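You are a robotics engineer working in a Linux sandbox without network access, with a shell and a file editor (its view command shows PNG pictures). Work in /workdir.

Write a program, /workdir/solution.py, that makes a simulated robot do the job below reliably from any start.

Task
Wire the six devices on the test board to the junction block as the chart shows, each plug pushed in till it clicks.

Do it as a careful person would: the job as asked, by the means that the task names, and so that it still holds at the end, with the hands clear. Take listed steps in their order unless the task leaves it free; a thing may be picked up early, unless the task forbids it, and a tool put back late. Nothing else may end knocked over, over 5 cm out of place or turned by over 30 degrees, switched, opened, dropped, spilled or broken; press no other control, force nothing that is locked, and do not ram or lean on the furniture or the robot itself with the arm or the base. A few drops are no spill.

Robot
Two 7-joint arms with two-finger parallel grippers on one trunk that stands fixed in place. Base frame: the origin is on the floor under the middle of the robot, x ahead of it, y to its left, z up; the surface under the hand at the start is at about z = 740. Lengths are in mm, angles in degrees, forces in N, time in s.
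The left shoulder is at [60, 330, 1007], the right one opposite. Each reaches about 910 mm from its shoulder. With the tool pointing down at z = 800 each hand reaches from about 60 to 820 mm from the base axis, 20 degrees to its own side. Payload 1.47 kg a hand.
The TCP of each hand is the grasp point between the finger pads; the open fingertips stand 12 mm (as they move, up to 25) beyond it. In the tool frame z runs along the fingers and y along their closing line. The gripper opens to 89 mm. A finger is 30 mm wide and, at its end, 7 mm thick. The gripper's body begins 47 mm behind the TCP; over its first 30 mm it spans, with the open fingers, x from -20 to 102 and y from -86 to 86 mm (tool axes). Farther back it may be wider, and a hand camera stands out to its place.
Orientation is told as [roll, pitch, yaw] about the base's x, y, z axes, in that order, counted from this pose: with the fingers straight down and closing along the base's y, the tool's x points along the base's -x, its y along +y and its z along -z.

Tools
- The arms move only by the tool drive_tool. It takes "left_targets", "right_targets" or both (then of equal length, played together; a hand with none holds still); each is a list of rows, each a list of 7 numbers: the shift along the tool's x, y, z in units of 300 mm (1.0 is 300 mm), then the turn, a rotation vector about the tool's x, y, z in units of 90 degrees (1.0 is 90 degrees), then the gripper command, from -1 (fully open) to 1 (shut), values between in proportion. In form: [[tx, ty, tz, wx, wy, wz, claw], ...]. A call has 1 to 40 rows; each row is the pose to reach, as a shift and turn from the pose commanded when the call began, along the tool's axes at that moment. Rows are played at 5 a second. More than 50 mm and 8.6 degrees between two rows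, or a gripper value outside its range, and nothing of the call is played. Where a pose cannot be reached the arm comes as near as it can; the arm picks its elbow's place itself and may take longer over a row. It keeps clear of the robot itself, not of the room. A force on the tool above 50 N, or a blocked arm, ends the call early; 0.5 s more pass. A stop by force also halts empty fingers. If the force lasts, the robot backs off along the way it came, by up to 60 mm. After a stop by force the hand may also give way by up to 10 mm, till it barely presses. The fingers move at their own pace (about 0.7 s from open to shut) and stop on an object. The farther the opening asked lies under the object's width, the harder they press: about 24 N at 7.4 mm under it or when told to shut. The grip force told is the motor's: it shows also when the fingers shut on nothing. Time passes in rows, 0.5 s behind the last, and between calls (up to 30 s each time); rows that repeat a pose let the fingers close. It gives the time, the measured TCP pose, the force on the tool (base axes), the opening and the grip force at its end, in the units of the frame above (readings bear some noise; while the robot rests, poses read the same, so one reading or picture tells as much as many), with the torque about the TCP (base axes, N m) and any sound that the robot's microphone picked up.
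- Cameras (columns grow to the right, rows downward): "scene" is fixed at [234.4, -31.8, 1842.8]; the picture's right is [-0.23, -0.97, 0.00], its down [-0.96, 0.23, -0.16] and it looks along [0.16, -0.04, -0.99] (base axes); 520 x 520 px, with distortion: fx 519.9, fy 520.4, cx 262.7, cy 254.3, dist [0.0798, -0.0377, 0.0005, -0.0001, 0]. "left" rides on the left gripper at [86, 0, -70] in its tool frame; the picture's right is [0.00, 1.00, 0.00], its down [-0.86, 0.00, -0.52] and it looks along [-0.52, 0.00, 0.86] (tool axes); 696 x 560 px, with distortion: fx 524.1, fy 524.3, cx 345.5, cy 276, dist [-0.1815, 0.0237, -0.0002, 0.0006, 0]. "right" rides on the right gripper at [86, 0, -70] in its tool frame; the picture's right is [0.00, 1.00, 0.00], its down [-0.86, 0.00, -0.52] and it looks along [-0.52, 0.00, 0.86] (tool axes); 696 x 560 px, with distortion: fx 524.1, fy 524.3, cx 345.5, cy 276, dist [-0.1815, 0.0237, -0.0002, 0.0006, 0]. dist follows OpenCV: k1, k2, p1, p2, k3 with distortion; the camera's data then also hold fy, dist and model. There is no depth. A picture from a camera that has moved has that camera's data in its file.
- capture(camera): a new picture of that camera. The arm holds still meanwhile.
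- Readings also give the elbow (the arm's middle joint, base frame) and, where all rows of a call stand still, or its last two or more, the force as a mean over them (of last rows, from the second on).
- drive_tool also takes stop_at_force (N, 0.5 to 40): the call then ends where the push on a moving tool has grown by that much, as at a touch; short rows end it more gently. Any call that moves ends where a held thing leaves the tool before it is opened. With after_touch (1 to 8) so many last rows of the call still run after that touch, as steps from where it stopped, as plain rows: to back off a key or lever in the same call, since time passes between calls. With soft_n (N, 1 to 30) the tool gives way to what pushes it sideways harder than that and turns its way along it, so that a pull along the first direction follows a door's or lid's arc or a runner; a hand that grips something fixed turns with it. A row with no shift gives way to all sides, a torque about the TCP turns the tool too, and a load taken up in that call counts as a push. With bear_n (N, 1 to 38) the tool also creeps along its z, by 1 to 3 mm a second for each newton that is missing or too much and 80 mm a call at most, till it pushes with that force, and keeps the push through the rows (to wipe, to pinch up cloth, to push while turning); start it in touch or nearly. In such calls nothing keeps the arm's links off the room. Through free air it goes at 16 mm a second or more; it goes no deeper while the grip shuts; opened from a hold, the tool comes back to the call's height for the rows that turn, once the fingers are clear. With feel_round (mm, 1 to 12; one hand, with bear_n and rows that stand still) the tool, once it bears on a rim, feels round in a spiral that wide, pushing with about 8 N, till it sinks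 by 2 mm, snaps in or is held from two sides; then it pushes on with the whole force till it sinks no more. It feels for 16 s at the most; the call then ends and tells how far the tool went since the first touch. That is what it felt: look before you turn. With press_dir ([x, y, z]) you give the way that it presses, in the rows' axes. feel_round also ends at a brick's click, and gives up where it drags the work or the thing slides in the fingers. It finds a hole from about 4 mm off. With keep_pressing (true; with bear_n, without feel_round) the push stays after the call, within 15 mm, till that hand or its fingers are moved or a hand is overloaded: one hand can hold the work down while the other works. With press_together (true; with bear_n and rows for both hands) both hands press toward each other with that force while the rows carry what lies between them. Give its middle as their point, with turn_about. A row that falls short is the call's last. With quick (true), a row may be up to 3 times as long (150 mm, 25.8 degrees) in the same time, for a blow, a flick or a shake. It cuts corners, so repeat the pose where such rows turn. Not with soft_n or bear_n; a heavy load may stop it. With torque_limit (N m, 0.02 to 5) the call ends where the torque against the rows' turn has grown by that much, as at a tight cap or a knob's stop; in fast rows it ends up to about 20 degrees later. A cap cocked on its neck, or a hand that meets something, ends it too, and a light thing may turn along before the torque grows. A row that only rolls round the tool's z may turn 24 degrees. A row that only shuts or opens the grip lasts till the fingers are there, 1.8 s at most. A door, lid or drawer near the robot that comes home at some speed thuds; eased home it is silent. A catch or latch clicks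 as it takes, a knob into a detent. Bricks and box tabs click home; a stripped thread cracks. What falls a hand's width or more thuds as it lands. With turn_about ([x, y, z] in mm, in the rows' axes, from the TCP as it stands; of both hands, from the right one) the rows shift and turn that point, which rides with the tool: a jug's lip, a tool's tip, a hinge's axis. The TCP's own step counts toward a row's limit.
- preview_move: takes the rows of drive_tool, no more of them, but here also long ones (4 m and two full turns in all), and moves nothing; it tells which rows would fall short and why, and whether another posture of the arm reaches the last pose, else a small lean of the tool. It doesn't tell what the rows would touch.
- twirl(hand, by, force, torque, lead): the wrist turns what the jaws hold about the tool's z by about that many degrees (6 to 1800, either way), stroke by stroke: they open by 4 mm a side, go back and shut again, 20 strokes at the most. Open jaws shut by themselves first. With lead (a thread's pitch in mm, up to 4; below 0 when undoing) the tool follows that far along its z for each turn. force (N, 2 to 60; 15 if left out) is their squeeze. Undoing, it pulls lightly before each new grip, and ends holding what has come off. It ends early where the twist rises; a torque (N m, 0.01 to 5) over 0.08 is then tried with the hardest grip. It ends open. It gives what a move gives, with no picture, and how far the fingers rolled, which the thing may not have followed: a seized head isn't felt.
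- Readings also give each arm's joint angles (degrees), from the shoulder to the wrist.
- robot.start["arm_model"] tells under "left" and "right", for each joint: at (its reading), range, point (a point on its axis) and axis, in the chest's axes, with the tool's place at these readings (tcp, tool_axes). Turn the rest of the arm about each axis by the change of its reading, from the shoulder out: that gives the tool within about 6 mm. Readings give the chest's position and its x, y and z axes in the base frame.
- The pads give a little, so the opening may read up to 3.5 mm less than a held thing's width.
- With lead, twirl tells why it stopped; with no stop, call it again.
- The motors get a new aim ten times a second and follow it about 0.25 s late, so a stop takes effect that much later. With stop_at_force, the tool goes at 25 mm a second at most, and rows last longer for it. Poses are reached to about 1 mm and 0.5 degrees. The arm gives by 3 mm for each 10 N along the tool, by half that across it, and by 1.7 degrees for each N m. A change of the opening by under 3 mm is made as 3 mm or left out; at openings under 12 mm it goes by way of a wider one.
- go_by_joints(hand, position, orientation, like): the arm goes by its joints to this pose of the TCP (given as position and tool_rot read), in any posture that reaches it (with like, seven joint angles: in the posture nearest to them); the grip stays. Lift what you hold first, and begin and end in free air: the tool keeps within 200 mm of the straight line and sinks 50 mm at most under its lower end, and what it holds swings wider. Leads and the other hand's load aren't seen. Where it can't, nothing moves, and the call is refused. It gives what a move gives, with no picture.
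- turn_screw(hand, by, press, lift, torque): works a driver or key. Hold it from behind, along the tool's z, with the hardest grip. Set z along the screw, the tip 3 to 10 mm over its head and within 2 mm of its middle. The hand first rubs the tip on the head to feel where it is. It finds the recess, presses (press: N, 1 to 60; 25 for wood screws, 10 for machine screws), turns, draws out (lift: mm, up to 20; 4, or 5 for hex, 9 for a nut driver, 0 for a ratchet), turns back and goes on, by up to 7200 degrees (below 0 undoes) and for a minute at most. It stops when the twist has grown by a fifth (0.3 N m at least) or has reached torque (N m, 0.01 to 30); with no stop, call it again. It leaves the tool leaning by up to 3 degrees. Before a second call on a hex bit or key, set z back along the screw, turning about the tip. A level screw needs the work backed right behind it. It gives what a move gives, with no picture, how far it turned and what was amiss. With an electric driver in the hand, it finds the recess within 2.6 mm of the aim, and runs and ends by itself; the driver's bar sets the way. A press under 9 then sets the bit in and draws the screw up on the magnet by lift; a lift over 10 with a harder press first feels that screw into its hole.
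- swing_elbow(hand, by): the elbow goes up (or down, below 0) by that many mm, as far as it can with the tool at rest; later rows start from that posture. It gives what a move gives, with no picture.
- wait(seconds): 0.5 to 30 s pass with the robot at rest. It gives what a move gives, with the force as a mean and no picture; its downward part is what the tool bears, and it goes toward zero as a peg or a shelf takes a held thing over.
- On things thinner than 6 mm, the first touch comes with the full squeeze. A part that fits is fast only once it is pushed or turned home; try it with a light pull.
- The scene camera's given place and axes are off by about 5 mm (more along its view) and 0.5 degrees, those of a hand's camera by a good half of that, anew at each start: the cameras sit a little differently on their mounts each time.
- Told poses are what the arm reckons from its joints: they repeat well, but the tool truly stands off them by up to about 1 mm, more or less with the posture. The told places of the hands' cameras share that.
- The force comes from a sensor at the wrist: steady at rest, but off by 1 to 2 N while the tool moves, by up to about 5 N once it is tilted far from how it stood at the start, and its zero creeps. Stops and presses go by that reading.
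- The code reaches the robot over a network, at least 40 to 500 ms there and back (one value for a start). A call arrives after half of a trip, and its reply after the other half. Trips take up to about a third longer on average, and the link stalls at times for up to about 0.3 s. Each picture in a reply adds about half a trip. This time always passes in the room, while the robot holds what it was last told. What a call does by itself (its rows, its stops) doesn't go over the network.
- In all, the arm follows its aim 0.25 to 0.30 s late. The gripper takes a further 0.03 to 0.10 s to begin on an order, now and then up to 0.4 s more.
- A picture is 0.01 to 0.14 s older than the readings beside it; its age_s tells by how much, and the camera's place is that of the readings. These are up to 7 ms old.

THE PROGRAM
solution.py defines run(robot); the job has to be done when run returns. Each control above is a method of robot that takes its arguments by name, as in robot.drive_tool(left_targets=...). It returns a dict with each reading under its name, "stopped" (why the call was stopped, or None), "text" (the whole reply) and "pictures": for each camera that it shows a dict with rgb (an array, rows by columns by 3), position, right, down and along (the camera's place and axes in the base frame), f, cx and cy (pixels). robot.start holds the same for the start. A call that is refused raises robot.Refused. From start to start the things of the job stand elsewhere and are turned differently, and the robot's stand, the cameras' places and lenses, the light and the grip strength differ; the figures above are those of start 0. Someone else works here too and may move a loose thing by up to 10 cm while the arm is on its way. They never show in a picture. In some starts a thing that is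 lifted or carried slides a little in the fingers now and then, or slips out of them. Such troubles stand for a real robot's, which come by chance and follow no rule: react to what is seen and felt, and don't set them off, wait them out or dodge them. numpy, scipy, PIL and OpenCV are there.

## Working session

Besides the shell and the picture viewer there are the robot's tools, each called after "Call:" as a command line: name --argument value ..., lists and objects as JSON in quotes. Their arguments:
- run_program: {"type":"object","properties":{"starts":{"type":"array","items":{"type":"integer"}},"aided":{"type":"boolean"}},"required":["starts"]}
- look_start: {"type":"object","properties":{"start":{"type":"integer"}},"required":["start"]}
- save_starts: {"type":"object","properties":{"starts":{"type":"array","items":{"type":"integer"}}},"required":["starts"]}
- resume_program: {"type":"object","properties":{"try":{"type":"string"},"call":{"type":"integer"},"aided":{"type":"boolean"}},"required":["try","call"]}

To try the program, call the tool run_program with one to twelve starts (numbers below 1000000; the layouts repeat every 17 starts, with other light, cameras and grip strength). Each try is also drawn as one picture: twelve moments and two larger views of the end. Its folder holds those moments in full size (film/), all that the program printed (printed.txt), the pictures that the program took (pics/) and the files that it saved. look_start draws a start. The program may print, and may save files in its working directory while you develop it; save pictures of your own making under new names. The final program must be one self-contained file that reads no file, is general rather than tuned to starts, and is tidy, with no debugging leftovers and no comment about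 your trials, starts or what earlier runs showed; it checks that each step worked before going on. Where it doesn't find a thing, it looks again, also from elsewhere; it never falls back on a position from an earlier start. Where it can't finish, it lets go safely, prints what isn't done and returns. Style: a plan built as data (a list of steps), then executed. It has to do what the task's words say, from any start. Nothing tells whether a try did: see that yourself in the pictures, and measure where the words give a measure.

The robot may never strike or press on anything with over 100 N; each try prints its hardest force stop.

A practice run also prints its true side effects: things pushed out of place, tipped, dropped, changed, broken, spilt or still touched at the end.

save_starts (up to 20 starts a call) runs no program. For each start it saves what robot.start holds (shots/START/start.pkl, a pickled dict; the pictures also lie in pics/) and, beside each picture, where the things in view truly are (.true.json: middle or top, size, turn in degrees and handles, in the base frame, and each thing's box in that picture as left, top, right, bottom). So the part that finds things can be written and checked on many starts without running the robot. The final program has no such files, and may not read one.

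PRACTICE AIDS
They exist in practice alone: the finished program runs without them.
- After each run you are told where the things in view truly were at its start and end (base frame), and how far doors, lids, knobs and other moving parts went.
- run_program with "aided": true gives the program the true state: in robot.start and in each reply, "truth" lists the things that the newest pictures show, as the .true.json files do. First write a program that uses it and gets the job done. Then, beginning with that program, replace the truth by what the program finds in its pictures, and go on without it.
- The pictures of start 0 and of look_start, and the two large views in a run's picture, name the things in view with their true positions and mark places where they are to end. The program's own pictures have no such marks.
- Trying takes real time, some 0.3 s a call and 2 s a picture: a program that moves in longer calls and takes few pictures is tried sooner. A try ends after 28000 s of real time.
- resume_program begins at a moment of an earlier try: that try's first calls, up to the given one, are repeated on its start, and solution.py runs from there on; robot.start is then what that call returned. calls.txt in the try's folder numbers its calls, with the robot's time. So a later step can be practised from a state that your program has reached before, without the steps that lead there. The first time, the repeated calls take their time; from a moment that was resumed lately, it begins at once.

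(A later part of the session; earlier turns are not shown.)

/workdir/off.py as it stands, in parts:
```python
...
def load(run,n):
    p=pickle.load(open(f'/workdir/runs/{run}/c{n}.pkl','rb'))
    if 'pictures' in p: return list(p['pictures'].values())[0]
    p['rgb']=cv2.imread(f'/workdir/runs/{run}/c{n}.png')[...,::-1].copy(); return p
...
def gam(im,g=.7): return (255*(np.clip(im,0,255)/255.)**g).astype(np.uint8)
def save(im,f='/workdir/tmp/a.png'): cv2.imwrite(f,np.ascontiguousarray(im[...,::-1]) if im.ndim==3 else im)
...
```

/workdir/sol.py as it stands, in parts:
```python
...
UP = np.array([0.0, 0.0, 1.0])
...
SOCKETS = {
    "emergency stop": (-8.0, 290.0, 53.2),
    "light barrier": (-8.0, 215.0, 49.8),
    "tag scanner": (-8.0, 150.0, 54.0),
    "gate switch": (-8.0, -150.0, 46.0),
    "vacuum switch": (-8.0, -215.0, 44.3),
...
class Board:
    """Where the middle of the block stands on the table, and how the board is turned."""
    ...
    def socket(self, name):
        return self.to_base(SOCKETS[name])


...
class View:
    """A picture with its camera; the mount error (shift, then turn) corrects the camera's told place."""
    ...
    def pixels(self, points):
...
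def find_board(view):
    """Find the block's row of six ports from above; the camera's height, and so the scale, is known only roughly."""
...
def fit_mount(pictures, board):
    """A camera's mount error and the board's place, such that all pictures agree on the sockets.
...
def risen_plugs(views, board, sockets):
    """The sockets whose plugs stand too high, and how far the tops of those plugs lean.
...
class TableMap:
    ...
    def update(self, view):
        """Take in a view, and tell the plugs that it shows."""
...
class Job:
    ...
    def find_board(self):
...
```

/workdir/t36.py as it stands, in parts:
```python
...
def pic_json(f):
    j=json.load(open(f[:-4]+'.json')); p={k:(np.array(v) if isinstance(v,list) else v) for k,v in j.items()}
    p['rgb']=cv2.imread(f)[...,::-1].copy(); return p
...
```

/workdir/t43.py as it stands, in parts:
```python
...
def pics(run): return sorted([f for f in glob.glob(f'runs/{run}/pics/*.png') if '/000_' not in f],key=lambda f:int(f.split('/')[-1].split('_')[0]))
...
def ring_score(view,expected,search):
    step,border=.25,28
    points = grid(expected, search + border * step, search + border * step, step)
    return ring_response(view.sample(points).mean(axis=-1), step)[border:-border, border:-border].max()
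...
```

```bash
cd /workdir && cat src/45_ways.py; sed -n '/def make_plan/,$p' src/50_job.py
```

```text
# ---------------------------------------------------------------- grips and ways

# The fingers take a plug at a slant, with the camera on the side of its cable. Raising the
# fingers by a right angle then stands the plug on its nose, and the wrist stays clear of the table.
PICK_TILT, PLUG_IN_TILT, CARRY_TILT = -20.0, 70.0, 50.0
NOSE_IN_TOOL = np.array([-26.9, 0.0, 33.1])
RELEASE_OPENING = 22.0
SEAT_DEPTH = 10.0
# At this height a lead's second plug hangs clear of the table, so far ahead of the TCP.
HANGING_Z, HANGING_AHEAD = TABLE_Z + 460.0, 70.0
# How far from its shoulder a hand can let a lead hang.
HANGING_REACH = 600.0
# It is lowered onto the table at one distance from the socket, and drawn to the other.
LANDING_DISTANCE, TAIL_DISTANCE = 280.0, 235.0
# How far from its socket the free plug of a lead can be taken without a pull.
SLACK_DISTANCE = 290.0
# Speeding up over one period of the hanging lead keeps it from swinging.
SWING_ROWS = 6
# The lower rim of the camera and of the gripper's body, in the tool's axes.
GRIPPER_RIM = np.array([(x, y, -47.0) for x, half in ((102.0, 25.0), (60.0, 25.0), (20.0, 60.0), (-20.0, 60.0))
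                        for y in (-half, 0.0, half)])


@dataclass
class Grip:
    """A way to take a lying plug: the tool's tilt and turn from the plug's azimuth, and the fingers' height."""
    hand: Hand
    part: Part = BODY
    tilt: float = PICK_TILT
    turn: float = 180.0
    height: float = 0.6

    def pose(self, plug):
        """The fingers round the plug, with their lowest corner just on the table."""
        heading = self.hand.heading(plug.middle)
        azimuth = heading + wrap(plug.azimuth + self.turn - heading)
        sine, cosine = np.sin(np.radians(abs(self.tilt))), np.cos(np.radians(self.tilt))
        to_axis = FINGER_REACH - (PLUG_RADIUS - FINGER_HALF_WIDTH * sine) / cosine
        spot = plug.middle + self.part.along * level(plug.azimuth)
        return Pose(spot - to_axis * tool_axes(azimuth, self.tilt)[:, 2], azimuth, self.tilt)

    def way(self, plug):
        pose = self.pose(plug)
        return [pose.shifted(130.0 * UP), pose, pose.shifted(100.0 * UP)]

    def close_look(self, plug):
        heading = self.hand.heading(plug.middle)
        azimuth = heading + np.clip(self.pose(plug).azimuth - heading, -130.0, 130.0)
        return looking_at(plug.middle, 280.0, azimuth, 20.0)

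    def hits(self, plug, margin=0.0):
        """Whether the gripper would meet the devices or the plugs in them."""
        pose = self.pose(plug)
        ahead, left, up = self.hand.board.from_base(pose.place + GRIPPER_RIM @ pose.axes.T).T
        return np.any((ahead > np.where(up < 62.0, -40.0, -24.0) - margin) & (ahead < PLATE_BACK + margin)
                      & (np.abs(left) < PLATE_END + margin) & (up < 110.0))


@dataclass
class Hold:
    """How a plug sits in the fingers: its shift toward the wrist and along the tool's y, and its pitch."""
    inward: float = 0.0
    aside: float = 0.0
    pitch: float = 0.0

    @property
    def tilt(self):
        """The tool's tilt that stands the plug upright."""
        return PLUG_IN_TILT - self.pitch

    @property
    def axes(self):
        """In the tool's axes: toward the wrist, aside, and toward the plug's nose."""
        return tool_axes(0.0, self.tilt).T * [-1.0, -1.0, -1.0]

    @property
    def nose(self):
        pivot = NOSE_IN_TOOL - 32.0 * Hold().axes[:, 2]
        return pivot + self.axes @ [self.inward, self.aside, 32.0]

    def nose_of(self, hand):
        """Where the plug's nose is, by the hand's measured pose."""
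        return hand.place + hand.axes @ self.nose

    def nose_at(self, place, azimuth, lean=0.0):
        """The pose that has the plug's nose at a place, and the plug upright but for a lean."""
        return Pose(place - tool_axes(azimuth, self.tilt - lean) @ self.nose, azimuth, self.tilt - lean)


def see_hold(hand, view):
    """Measure how the plug sits in the fingers, by the rims round it."""
    light = np.log(cv2.GaussianBlur(view.rgb.astype(np.float32).mean(axis=-1), (0, 0), 0.8) + 10.0)
    along, radius, in_view, *lighter = PLUG_RIMS.T[..., None]
    angles = np.radians(in_view * np.linspace(-1.0, 1.0, 7))
    shifts = grid(np.zeros(3), 6.0, 2.4, 0.2)[:, ::2].reshape(-1, 1, 3)
    holds, scores = [Hold(pitch=pitch) for pitch in np.arange(-18.0, 18.1, 0.5)], []
    for hold in holds:
        sides = []
        for size in (radius - 0.35, radius + 0.35):
            rims = np.dstack(np.broadcast_arrays(size * np.cos(angles), size * np.sin(angles),
                                                 along - PLUG_HALF_LENGTH))
            points = hold.nose + (rims.reshape(-1, 3) + shifts) @ hold.axes.T
            sides.append(view.sample(hand.place + points @ hand.axes.T, light))
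        edges = np.tanh((sides[1] - sides[0]) / 0.15).reshape(-1, *angles.shape)
        scores.append(np.maximum(edges * lighter[0], edges * lighter[1]).mean(axis=(1, 2))
                      - 0.003 * abs(hold.pitch) - 0.004 * np.linalg.norm(shifts[:, 0], axis=1))
    i, j = np.unravel_index(np.argmax(scores), np.shape(scores))
    log("HOLD", np.array([*shifts[j, 0, :2], holds[i].pitch]), round(float(-scores[i][j]), 2))
    if scores[i][j] < 0.42:
        raise Trouble("the plug has moved in the fingers")
    return Hold(*shifts[j, 0, :2], holds[i].pitch)


def way_in(hand, socket):
    """Poses of approach, hover, seat and retreat; the tool is turned outward to ease the wrist."""
    azimuth = hand.board.yaw + hand.outward * (20.0 if socket in PORTS else 30.0)
    mouth, hold = hand.board.socket(socket), Hold()
    seat = hold.nose_at(mouth - SEAT_DEPTH * UP, azimuth)
    back = seat.shifted(-28.0 * seat.axes[:, 2])
    away = Pose(back.place + 140.0 * UP - 50.0 * level(azimuth), azimuth, CARRY_TILT - 10.0)
    return [hold.nose_at(mouth + 100.0 * UP, azimuth, PLUG_IN_TILT - CARRY_TILT),
            hold.nose_at(mouth + 42.0 * UP, azimuth), seat, back, away]


def hanging_over(spot, azimuth):
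    return Pose(spot - HANGING_AHEAD * level(azimuth), azimuth, CARRY_TILT).at_height(HANGING_Z)


def way_up(hand, place):
    """The pose that lifts a lead from a place till it hangs free, clear of the board and within reach."""
    ahead, left, _ = hand.board.from_base(place)
    spot = hand.board.to_base([np.clip(ahead, -190.0, -130.0), left, 0.0])
    x, y, _ = hand.arm.shoulder
    leeway = np.sqrt(max(HANGING_REACH ** 2 - (spot[0] - x) ** 2, 0.0))
    spot[1] = np.clip(spot[1], y - leeway, y + leeway)
    return replace(hanging_over(spot, hand.heading(spot) + hand.outward * 30.0), tilt=CAMERA_LEAN)


def way_along(grip, plug, left):
    """Poses that let a hanging lead down and trail it toward the hand's side, and how its held part then lies."""
    start, end = (grip.hand.board.to_base([-180.0, left + grip.hand.outward * outward, PLUG_RADIUS])
                  for outward in (-30.0, 300.0))
    place = replace(plug, middle=end)
    return [replace(grip.pose(place), place=start).at_height(HANGING_Z), grip.way(place)[0]], place


@dataclass
class Lay:
    """How a link is begun: which hand takes a plug to which socket, and which way the tail is laid from there."""
    hand: Hand
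    colour: str
    socket: str
    direction: float

    def on_table(self, distance, turn=0.0):
        foot = np.append(self.hand.board.socket(self.socket)[:2], PLUG_Z)
        return foot + distance * level(self.direction + self.hand.outward * turn)

    @property
    def tail(self):
        """How the second plug comes to lie; the bend of its cable turns it a little."""
        return Plug(self.on_table(TAIL_DISTANCE, -5.0), self.direction + self.hand.outward * 19.0, self.colour)

    def way_down(self):
        """Poses that land the hanging plug and then draw it toward the socket, so that the cable stays straight."""
        approach = way_in(self.hand, self.socket)[0]
        over = hanging_over(self.on_table(LANDING_DISTANCE), approach.azimuth)
        return [over, *(over.toward(approach, share).at_height(TABLE_Z + height)
                        for share, height in ((0.0, 425.0), (0.08, 395.0), (0.15, 340.0))), approach]

    def way_from(self, place):
        return [way_up(self.hand, place), *self.way_down(), *way_in(self.hand, self.socket)[1:]]


# ---------------------------------------------------------------- handling a plug

# The steps of pushing a plug home: the force, and how far the hand leans ahead to free a plug that sticks.
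PUSHES = ((7.0, 0.0), (12.0, 0.0), (16.0, 0.0), (19.0, 0.0), (20.5, 0.0), (20.5, 1.5), (20.5, -1.5),
          (21.0, 3.0), (21.0, -3.0), (24.0, 0.0), (27.0, 0.0), (30.0, 0.0))
# The tries at a socket: how far ahead of it the nose comes down, to shove aside a cable that lies across it,
# and where the plug is aimed, ahead and to the left of the socket as seen.
AIMS = ((0.0, 0.0, 0.0), (12.0, 0.0, 0.0), (-12.0, 0.0, 0.0), (12.0, -1.7, 0.0), (-12.0, 1.7, 0.0),
        (12.0, 0.0, 1.7), (-12.0, 0.0, -1.7))


def shut_on(hand, part):
    if not part.width - 3.5 < hand.grip(0.0) < BODY.width + 2.6:
        hand.grip(part.opening)
        raise Trouble("the fingers did not close on a plug")


def take(grip, plug, lift):
    """Feel for the table beside a plug, shut the fingers and lift it."""
    hand, pose = grip.hand, grip.pose(plug)
    hand.move(grip.way(plug)[0], pose.shifted(22.0 * UP), opening=grip.part.opening)
    if not hand.touch(pose.shifted(-4.0 * UP)) or hand.place[2] > pose.place[2] + grip.height + 2.0:
        raise Trouble("the fingers did not come down on the table")
    hand.play([hand.pose.at_height(max(hand.pose.place[2] + 0.6, pose.place[2] + grip.height - 1.0))])
    shut_on(hand, grip.part)
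    hand.move(pose.shifted(lift * UP))


def set_down(grip, plug):
    """Carry the held plug round the board, lay it on the table like the given one, and let go."""
    hand, pose = grip.hand, grip.pose(plug)
    way = [pose.at_height(hand.place[2]), pose.shifted(25.0 * UP)]
    if hand.board.spans(np.linspace(hand.place, pose.place, 30), 25.0).any():
        too_far = max(hand.board.from_base(hand.place)[0] + 125.0, 0.0)
        way.insert(0, hand.pose.shifted(-too_far * level(hand.board.yaw)))
    hand.move(*way, speed=150.0)
    hand.touch(pose.shifted(-4.0 * UP))
    hand.play([hand.pose.shifted(1.0 * UP)])
    hand.grip(grip.part.opening)
    hand.rise()


def press(hand, hold, mouth, free, push, lean=0.0):
    """One step toward pushing the held plug down with a force; free is the force that was read in free air.

    The arm gives way along the tool's x and in its tilt, so the push is built up against both.
    The step also yields to the sideways force, and keeps the fingers over the socket.
    """
    azimuth, force = hand.pose.azimuth, hand.force - free
    ahead, aside, stiff = level(azimuth), level(azimuth + 90.0), tool_axes(azimuth, hold.tilt)[:, 0]
    aim = (hand.pose.place + hand.pose.axes @ hold.nose
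           + np.clip(0.7 * ((mouth - hold.nose_of(hand)) @ ahead + lean), -4.0, 4.0) * ahead
           + np.clip(0.3 * (force @ aside), -2.0, 2.0) * aside
           + np.clip(0.8 * (force[2] - push), -5.0, 20.0) * stiff)
    hand.play([hold.nose_at(aim, azimuth, 0.08 * push)] * 3)
    log("PUSH", push, lean, (np.array([ahead, aside, UP]) @ (hold.nose_of(hand) - mouth)).round(1), (np.array([ahead, aside, UP]) @ (hand.force - free)).round(1), hand.sounds)


def push_home(hand, hold, mouth):
    """Line the held plug up with the socket under it and push, harder step by step; tell the depths it came to."""
    aim, azimuth = mouth + 5.0 * UP, hand.pose.azimuth
    for _ in range(4):
        hand.move(hold.nose_at(aim, azimuth), speed=60.0, settle=2)
        miss = (mouth - hold.nose_of(hand)) * [1.0, 1.0, 0.0]
        if np.linalg.norm(miss) < 0.45:
            break
        aim += 0.8 * miss
    free, hand.sounds = hand.force, ""
    hand.move(hold.nose_at(aim - 8.0 * UP, azimuth), speed=15.0)
    depths = []
    for push, lean in PUSHES:
        press(hand, hold, mouth, free, push, lean)
        depths.append(mouth[2] - hold.nose_of(hand)[2])
        on_the_rim = len(depths) == 3 and depths[2] < max(depths[0] + 1.0, 2.0)
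        if "snap" in hand.sounds or on_the_rim or depths[-1] > max(SEAT_DEPTH + 1.5, depths[0] + 8.0):
            break
    press(hand, hold, mouth, free, 4.0)
    return depths


def plug_in(hand, socket):
    """Bring the held plug over a socket, aim it by sight and push it in till it clicks.

    Where the nose meets the rim lower than expected, the socket lies that much farther along the line of sight.
    """
    (approach, hover, seat, back, away), drop = way_in(hand, socket), 0.0
    hand.move(approach, speed=150.0)
    hand.prepare(hover, seat, back, away)
    for shove, ahead, left in AIMS:
        hand.move(hover, speed=120.0, settle=2)
        view = hand.look()
        hold, ring = see_hold(hand, view), find_ring(view, hand.board.socket(socket), 3.0)
        log("RING", socket, None if ring is None else (ring - hand.board.socket(socket)).round(1))
        seen = hand.board.socket(socket) if ring is None else ring
        mouth = seen + drop * (seen - view.place) / (view.place[2] - seen[2])
        if shove:
            hand.move(*(hold.nose_at(mouth + hand.board.axes @ [share * shove, 0.0, height], hover.azimuth)
                        for share, height in ((1.0, 25.0), (1.0, 2.5), (-0.5, 2.5))), speed=25.0)
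        depths = push_home(hand, hold, mouth + hand.board.axes @ [ahead, left, 0.0])
        if "snap" in hand.sounds:
            return
        slid = hold.nose_of(hand)[2] < seen[2] - SEAT_DEPTH - min(drop, 2.0)
        hand.move(hand.pose.shifted(22.0 * UP), speed=40.0)
        if slid:
            break
        if np.ptp(depths) < 1.0 and -2.0 < drop + depths[0] < 4.0:
            drop += depths[0]
            log("DROP", round(drop, 1))
    raise Trouble(f"the plug did not click into the {socket}")


def back_off(hand, socket):
    """Let go of the plug in a socket, and draw the fingers away from it."""
    *_, seat, back, away = way_in(hand, socket)
    hand.grip(RELEASE_OPENING)
    hand.move(hand.pose.shifted(back.place - seat.place), away, speed=150.0)


def take_in_socket(hand, socket, shift=np.zeros(3)):
    """Shut the fingers on the plug in a socket, from the end of the way in; tell the force in free air."""
    *_, seat, back, _ = (pose.shifted(shift) for pose in way_in(hand, socket))
    hand.move(back, speed=120.0, opening=RELEASE_OPENING + 3.0, settle=2)
    free = hand.force
    try:
        if hand.touch(seat, 12.0) and np.linalg.norm(hand.place - seat.place) > 5.0:
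            raise Trouble(f"the fingers do not get round the plug in the {socket}")
        shut_on(hand, BODY)
    except Trouble:
        hand.move(back, speed=60.0)
        raise
    return free


def unplug(hand, socket):
    approach, hover, seat, *_ = way_in(hand, socket)
    take_in_socket(hand, socket)
    hand.move(seat.shifted(12.0 * seat.axes[:, 0]), hover, speed=25.0)
    hand.move(approach)


def push_again(hand, socket, lean):
    """Take a plug that has risen and leans in its socket, set it upright and push it home."""
    hold, mouth, azimuth, rise = Hold(inward=2.5), hand.board.socket(socket), hand.pose.azimuth, 4.0
    free, hand.sounds = take_in_socket(hand, socket, 0.6 * lean + hold.inward * level(azimuth) + rise * UP), ""
    hand.move(hold.nose_at(mouth - (SEAT_DEPTH - rise) * UP, azimuth), speed=15.0)
    for push in PUSHES[:7]:
        press(hand, hold, mouth, free, *push)
        if "snap" in hand.sounds or hand.width < BODY.width - 3.5:
            break
    press(hand, hold, mouth, free, 4.0)
    back_off(hand, socket)
def make_plan(job):
    """The steps of the job; the later checks and the second round of wiring do only what is still needed.

    The devices come in an order that keeps the loops of wired leads off the sockets that are still open.
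    """
    devices = ("signal lamp", "emergency stop", "vacuum switch", "gate switch", "tag scanner", "light barrier")
    wiring = [Step(f"wire the {device}", job.wire, (device,), tries=6) for device in devices]
    calibration = [Step(f"calibrate the {hand.side} camera", job.calibrate, (hand,), vital=True)
                   for hand in reversed(job.hands)]
    check = Step("check the plugs", job.check_plugs)
    mend = Step("push the risen plugs home", job.push_risen_plugs)
    return [Step("find the board", job.find_board, vital=True),
            *calibration,
            Step("read the chart", job.read_chart, vital=True),
            *wiring, check, mend, *wiring, check, mend, check]


def carry_out(job, step):
    for _ in range(step.tries):
        try:
            step.action(*step.arguments)
            return True
        except Trouble as trouble:
            print(f"{step.title}: {trouble}")
            log("TROUBLE", trouble)
            job.troubles += 1
            job.let_go()
    return False


def run(robot):
    job = Job(robot)
    for step in make_plan(job):
        if not carry_out(job, step) and (step.vital or job.troubles >= MOST_TROUBLES):
            print(f"Could not {step.title}.")
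            break
    carry_out(job, Step("clear the hands", job.park))
    unfinished = [socket for socket in SOCKETS if socket not in job.seated or socket in job.risen]
    print(f"Not plugged in: {', '.join(unfinished)}." if unfinished else "All six devices are wired.")
```

```bash
cd /workdir && export OMP_NUM_THREADS=1 && cat t43.py | head -40; cat > t77.py <<'E'
from t43 import *
import sol,sys
from multiprocessing import Pool
def one(run):
    L=[]; sol.log=lambda *a: L.append(a) if a[0]=='STAND' else None
    ps=[pic_json(f) for f in pics(run)[:12]]; k=0
    while (b:=find_board(View(ps[k]))) is None: k+=1
    out={};rows=[]
    for side,sl in (('right',slice(k+1,k+5)),('left',slice(k+5,k+9))):
        m,b=fit_mount(ps[sl],b); out[side]=(m,b.origin,b.yaw)
    P=pics(run)[-4:]
    for side,(m,o,y) in out.items():
        b=Board(o,y); vs=[View(pic_json(f),m) for f in P if side in f]; names=[n for n in SOCKETS if (SOCKETS[n][1]>0)==(side=='left')]
        for n in names: rows.append((n,max(round(float(ring_score(v,b.socket(n),6)),2) for v in vs)))
        risen_plugs(vs,b,names)
    return run,out,rows,[x for l in L for x in l[1]]
runs=[f'{sys.argv[1]}_start{s}' for s in range(int(sys.argv[2]),int(sys.argv[3])+1)]
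with Pool(3) as p: R=p.map(one,runs)
C=pickle.load(open('tmp/newcal.pk','rb')); C.update({r:o for r,o,_,_ in R}); pickle.dump(C,open('tmp/newcal.pk','wb'))
for r,o,rows,st in R:
    print(r,'ring max',max(rows,key=lambda x:x[1]))
    print('   ',sorted(st,key=lambda x:-x[3])[:3])
E
./mk.sh tmp/e.py >/dev/null 2>&1; ls -la sol.py; cmp solution.py tmp/final_033.py; cat mk.sh
```

```text
from off import *; from sol import *; from t36 import pic_json
def pics(run): return sorted([f for f in glob.glob(f'runs/{run}/pics/*.png') if '/000_' not in f],key=lambda f:int(f.split('/')[-1].split('_')[0]))
def cal(run):
    import os
    f=f'runs/{run}/calib.pk'
    if not os.path.exists(f):
        ps=[pic_json(f) for f in pics(run)[:12]]; k=0
        while (b:=find_board(View(ps[k]))) is None: k+=1
        m={}; m['right'],b=fit_mount(ps[k+1:k+5],b); m['left'],b=fit_mount(ps[k+5:k+9],b); pickle.dump((m,b.origin,b.yaw),open(f,'wb'))
    m,o,y=pickle.load(open(f,'rb')); return m,Board(o,y)
def vw(f,m): return View(pic_json(f),m[f[:-4].split('_')[-1]])
def crop(v,p,h=40,z=3):
    x,y=v.pixels(p); return cv2.resize(cv2.getRectSubPix(np.ascontiguousarray(gam(v.rgb)),(2*h,2*h),(float(x),float(y))),None,fx=z,fy=z,interpolation=cv2.INTER_CUBIC)
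def ring_score(view,expected,search):
    step,border=.25,28
    points = grid(expected, search + border * step, search + border * step, step)
    return ring_response(view.sample(points).mean(axis=-1), step)[border:-border, border:-border].max()
if __name__=='__main__':
    out=[]
    for run,s,k in (('026_start61','vacuum switch',(-3,-1)),('026_start65','light barrier',(-4,-2)),('026_start64','vacuum switch',(-3,-1))):
        m,b=cal(run)
        for i in k:
            v=vw(pics(run)[i],m); out.append(crop(v,b.socket(s)+10*UP,36,3)); print(run,pics(run)[i][-14:],round(ring_score(v,b.socket(s),2),2))
    save(np.hstack(out))
-rw-r--r-- 1 agent agent 82195 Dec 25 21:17 sol.py
solution.py tmp/final_033.py differ: byte 11731, line 265
#!/bin/bash
# mk.sh [experiment.py] : dev build ; mk.sh final : plain build without the log lines
cd /workdir
if [ "$1" = final ]; then cat src/*.py | grep -vE '^\s*log\(' > solution.py; else cat src/*.py $1 dev.py > solution.py; fi
cat src/*.py > sol.py; python3 -m py_compile solution.py
```

```bash
cd /workdir && export OMP_NUM_THREADS=1 && ./mk.sh final && cmp solution.py tmp/final_033.py && echo restored; time python t77.py 033 103 112 2>&1 | cut -c1-260
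```

```text
restored
033_start103 ring max ('port 4', 0.7)
    [('port 1', [0.0, 0.8, -0.5], 0.7, -0.1), ('emergency stop', [0.0, 0.0, 0.0], 0.58, -0.13), ('tag scanner', [-0.8, 3.0, 1.0], 0.49, -0.13)]
033_start104 ring max ('port 5', 0.75)
    [('emergency stop', [-0.8, 0.0, 1.5], 0.59, -0.04), ('light barrier', [-1.5, -0.8, 0.5], 0.59, -0.09), ('tag scanner', [0.0, 0.0, 0.0], 0.54, -0.1)]
033_start105 ring max ('port 1', 0.67)
    [('emergency stop', [0.8, 0.0, 1.0], 0.62, -0.1), ('port 3', [0.0, 0.0, 0.0], 0.79, -0.1), ('light barrier', [0.0, -0.8, 1.0], 0.63, -0.12)]
033_start106 ring max ('port 4', 0.66)
    [('port 4', [0.4, 0.8, 0.8], 0.73, -0.13), ('emergency stop', [0.0, 0.0, 1.0], 0.63, -0.13), ('light barrier', [0.8, 0.8, 0.5], 0.66, -0.15)]
033_start107 ring max ('vacuum switch', 0.62)
    [('port 6', [0.8, -0.8, 1.0], 0.68, -0.06), ('port 4', [0.0, 0.0, 0.0], 0.7, -0.13), ('signal lamp', [0.0, 0.0, 0.0], 0.69, -0.14)]
033_start108 ring max ('port 5', 0.7)
    [('port 2', [1.5, -0.8, 2.2], 0.62, 0.02), ('port 3', [-1.5, 0.8, 1.8], 0.73, -0.06), ('gate switch', [0.0, 0.0, 0.8], 0.7, -0.1)]
033_start109 ring max ('port 1', 0.66)
    [('port 3', [-0.8, 0.8, 0.5], 0.84, -0.11), ('emergency stop', [-0.8, -0.8, 0.0], 0.61, -0.13), ('port 1', [0.0, 0.0, -0.5], 0.72, -0.13)]
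033_start110 ring max ('port 3', 0.65)
    [('port 6', [0.0, -0.8, 1.5], 0.72, -0.05), ('gate switch', [0.0, 0.0, 1.5], 0.7, -0.07), ('port 4', [-0.8, 0.0, 1.0], 0.66, -0.07)]
033_start111 ring max ('port 4', 0.61)
    [('vacuum switch', [-2.2, 0.0, 3.2], 0.55, 0.06), ('port 6', [-0.8, -0.8, 1.2], 0.65, -0.11), ('port 3', [-1.5, -0.8, 0.5], 0.8, -0.11)]
033_start112 ring max ('port 5', 0.64)
    [('vacuum switch', [-1.5, 2.2, 4.0], 0.55, 0.06), ('port 4', [-1.5, 0.8, 0.0], 0.61, -0.05), ('port 6', [0.0, 0.0, -0.5], 0.61, -0.06)]
real	0m20.844s
user	0m35.291s
sys	0m3.399s
```

```bash
cd /workdir && head -5 runs/033_start111/calls.txt | cut -c1-300; wc -l runs/033_start111/calls.txt; grep -n -i "snap\|click" runs/033_start111/calls.txt | cut -c1-200 | head -20; cat runs/033_start111/printed.txt
```

```text
1 3.5 s go_by_joints
2 8.2 s go_by_joints
3 8.3 s capture
4 13.9 s go_by_joints
5 14.8 s drive_tool
490 runs/033_start111/calls.txt
wire the signal lamp: the grey plug is not where it should be
wire the light barrier: the left hand did not arrive (stopped in row 5 (left hand): the held thing left the tool; the commanded pose is now the measured one)
All six devices are wired.
```

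```bash
cd /workdir && export OMP_NUM_THREADS=1 && cat > t78.py <<'E'
from t43 import *
import sys
C=pickle.load(open('tmp/newcal.pk','rb'))
def seq(run,s):
    out=[]
    for f in pics(run)[12:]:
        side=f[:-4].split('_')[-1]; m,o,y=C[run][side]; b=Board(o,y); v=View(pic_json(f),m)
        p=b.socket(s)+18*UP; x,yy=v.pixels(p); d=np.linalg.norm(v.place-p)
        if (p-v.place)@pic_json(f)['along']>0 and 30<x<666 and 30<yy<530 and d<520:
            h=int(38*524/d); c=cv2.resize(cv2.getRectSubPix(np.ascontiguousarray(gam(v.rgb)),(2*h,2*h),(float(x),float(yy))),(200,200),interpolation=cv2.INTER_CUBIC)
            cv2.putText(c,f.split('/')[-1][:-4],(2,12),0,.45,(255,255,0),1); out.append(c)
    return out
rows=[]
for run,s in [a.split(':') for a in sys.argv[1:]]:
    o=seq(run,s)[-14:]; o+=[np.zeros_like(o[0])]*(14-len(o)); rows+=[np.hstack(o[:7]),np.hstack(o[7:])]
save(np.vstack(rows))
E
python t78.py "033_start111:vacuum switch" "033_start112:vacuum switch"
```

```text
(no output)
```

View /workdir/tmp/a.png

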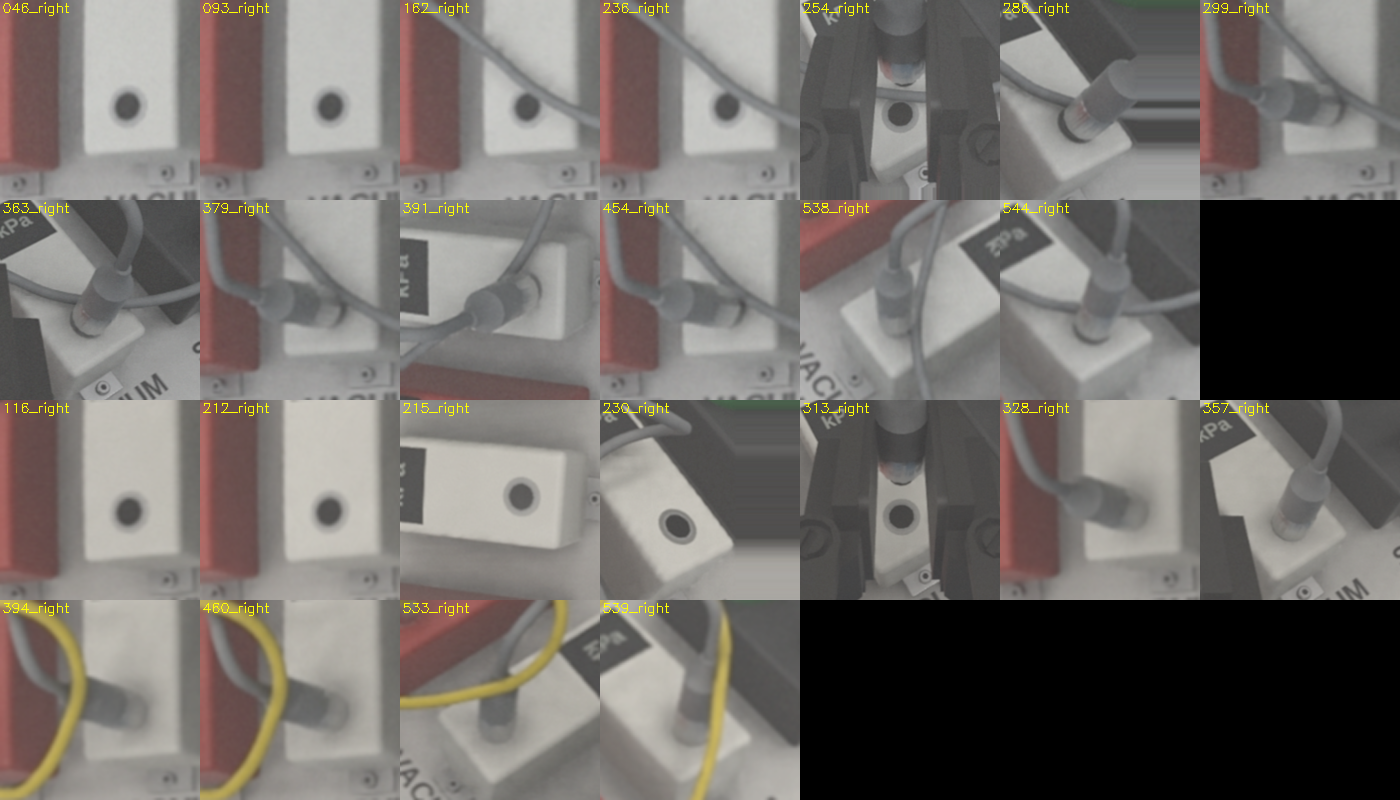

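```bash
cd /workdir && export OMP_NUM_THREADS=1 && cat runs/028_start74/printed.txt; for s in 61 64 65; do echo == $s; cat runs/026_start$s/printed.txt; done; ls runs/028_start74 runs/028_start74/film | head -40; python t78.py "026_start61:vacuum switch" "026_start64:vacuum switch" "026_start65:light barrier"
```

```text
wire the vacuum switch: the grey plug is not where it should be
wire the light barrier: the grey plug is not where it should be
All six devices are wired.
== 61
wire the emergency stop: the yellow plug is not where it should be
Not plugged in: vacuum switch.
== 64
wire the emergency stop: the yellow plug is not where it should be
All six devices are wired.
== 65
Not plugged in: light barrier.
runs/028_start74:
calib.pk
calls.txt
film
film.png
pics
printed.txt
solution.py

runs/028_start74/film:
00_0s.png
01_45s.png
02_82s.png
03_133s.png
04_192s.png
05_270s.png
06_377s.png
07_518s.png
08_678s.png
09_838s.png
10_983s.png
11_1134s.png
```

View /workdir/tmp/a.png

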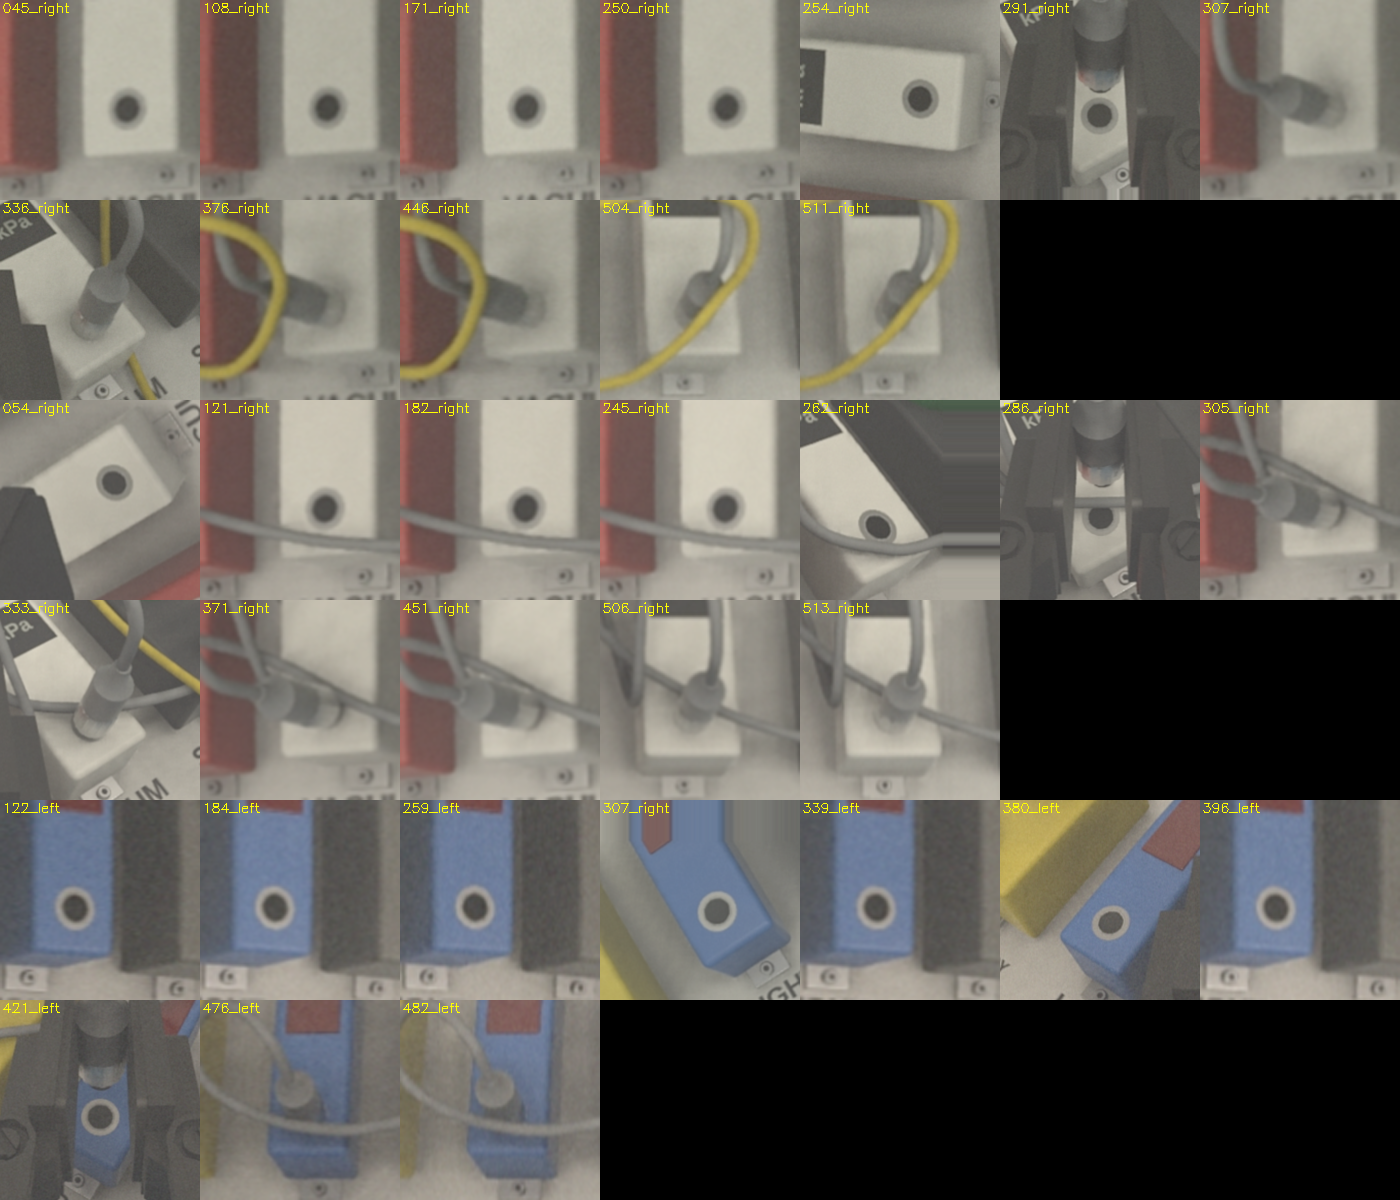

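```bash
cd /workdir && export OMP_NUM_THREADS=1 && cat > t79.py <<'E'
from t43 import *
import sys
C=pickle.load(open('tmp/newcal.pk','rb'))
run=sys.argv[1]; rows=[]
for f in pics(run)[-int(sys.argv[2]):]:
    side=f[:-4].split('_')[-1]; m,o,y=C[run][side]; b=Board(o,y); v=View(pic_json(f),m); out=[]
    for s in [n for n in SOCKETS if (SOCKETS[n][1]>0)==(side=='left')]:
        p=b.socket(s)+18*UP; x,yy=v.pixels(p); d=np.linalg.norm(v.place-p); h=int(38*524/d)
        c=cv2.resize(cv2.getRectSubPix(np.ascontiguousarray(gam(v.rgb)),(2*h,2*h),(float(x),float(yy))),(200,200),interpolation=cv2.INTER_CUBIC)
        cv2.putText(c,f.split('/')[-1][:3]+s,(2,12),0,.45,(255,255,0),1); out.append(c)
    rows.append(np.hstack(out))
save(np.vstack(rows))
E
python t79.py 028_start74 4
```

```text
(no output)
```

View /workdir/tmp/a.png

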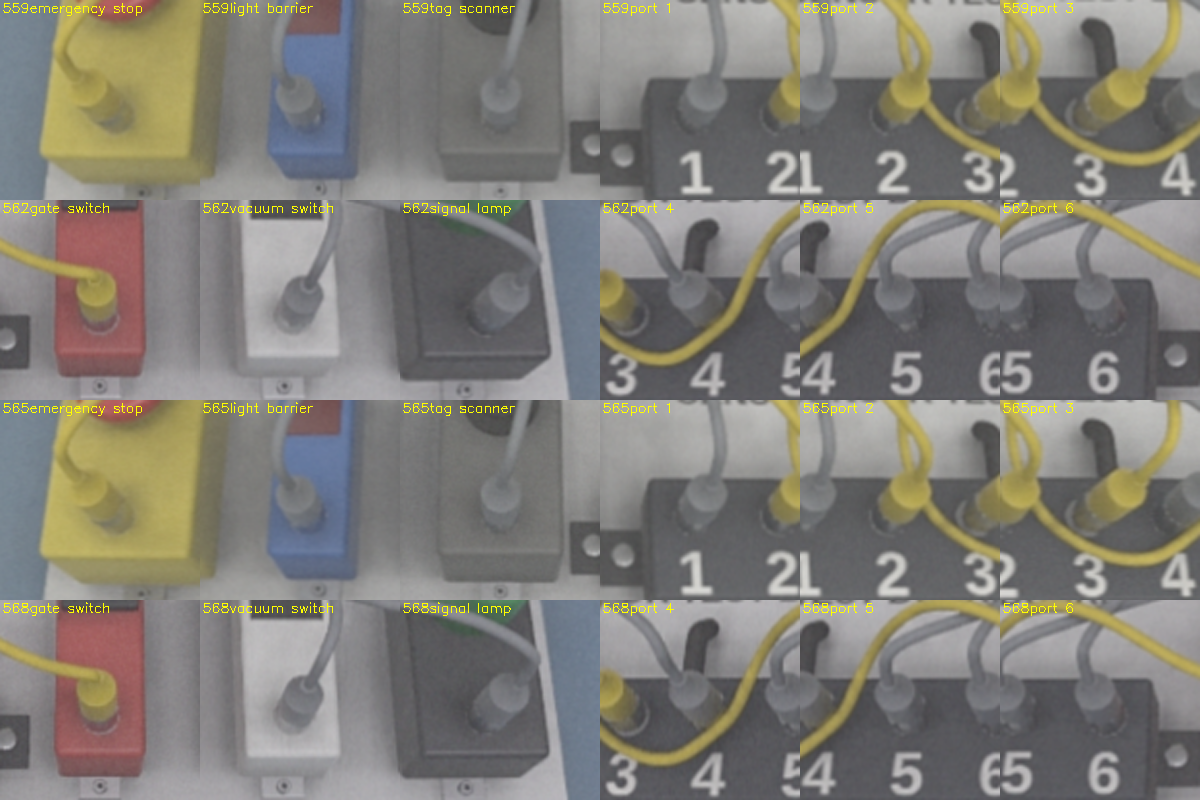

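```bash
cd /workdir && export OMP_NUM_THREADS=1 && python t78.py "028_start74:port 3" "028_start74:gate switch"; cat src/10_base.py | sed -n 1,80p
```

```text
"""Wire the six devices on the test board to the junction block, as the chart shows.

The hand cameras find the board, calibrate themselves on its sockets and read the chart.
Each lead is then lifted clear of the others by one plug, its other plug is laid on a free
spot (so it is certain which plug belongs to it), and both are pushed in till they click.
Lengths are in mm, angles in degrees, forces in N.
"""
from collections import Counter
from contextlib import suppress
from dataclasses import dataclass, replace
from itertools import cycle, islice, product
from typing import Callable

import cv2
import numpy as np
from scipy import ndimage
from scipy.optimize import least_squares, linear_sum_assignment, minimize
from scipy.spatial.transform import Rotation

UP = np.array([0.0, 0.0, 1.0])
TABLE_Z = 740.0
TRAVEL_Z = TABLE_Z + 190.0
TRUNK = np.array([-120.0, 0.0])

# The board, from the middle of its block: ahead, to the left, and above the table.
SOCKETS = {
    "emergency stop": (-8.0, 290.0, 53.2),
    "light barrier": (-8.0, 215.0, 49.8),
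    "tag scanner": (-8.0, 150.0, 54.0),
    "gate switch": (-8.0, -150.0, 46.0),
    "vacuum switch": (-8.0, -215.0, 44.3),
    "signal lamp": (-8.0, -290.0, 44.0),
    **{f"port {n}": (0.0, 119.0 - 34.0 * n, 40.0) for n in range(1, 7)},
}
PORTS = [name for name in SOCKETS if name.startswith("port")]
HOLE_RADIUS = 4.9
PLATE_FRONT, PLATE_BACK, PLATE_END = -62.0, 88.0, 335.0

# The gripper.
FULL_OPENING = 89.0
FINGER_REACH = 25.0
FINGER_HALF_WIDTH = 15.0
FINGER_THICKNESS = 7.0
CAMERA_PLACE = np.array([86.0, 0.0, -70.0])
CAMERA_LEAN = 31.0
# How far a camera's mount, and its told pose in a single picture, are likely to be off (shift, then turn).
MOUNT_SPREAD = np.array([2.0, 2.0, 4.0, 0.25, 0.25, 0.25])
POSE_SPREAD = np.array([0.4, 0.4, 0.4, 0.08, 0.08, 0.08])


class Trouble(Exception):
    """A step did not work; its message tells what was seen or felt."""


# ---------------------------------------------------------------- geometry

def unit(vector):
    return np.asarray(vector, float) / np.linalg.norm(vector)


def level(azimuth):
    """The level unit vector toward an azimuth."""
    return np.array([np.cos(np.radians(azimuth)), np.sin(np.radians(azimuth)), 0.0])


def azimuth_of(vector):
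    return np.degrees(np.arctan2(vector[1], vector[0]))


def wrap(angle):
    return (angle + 180.0) % 360.0 - 180.0


def tool_axes(azimuth, tilt):
    """The tool's axes with its camera toward the azimuth and its fingers raised that way by the tilt."""
    sine, cosine = np.sin(np.radians(tilt)), np.cos(np.radians(tilt))
    x, z = cosine * level(azimuth) + sine * UP, sine * level(azimuth) - cosine * UP
    return np.column_stack([x, np.cross(z, x), z])
```

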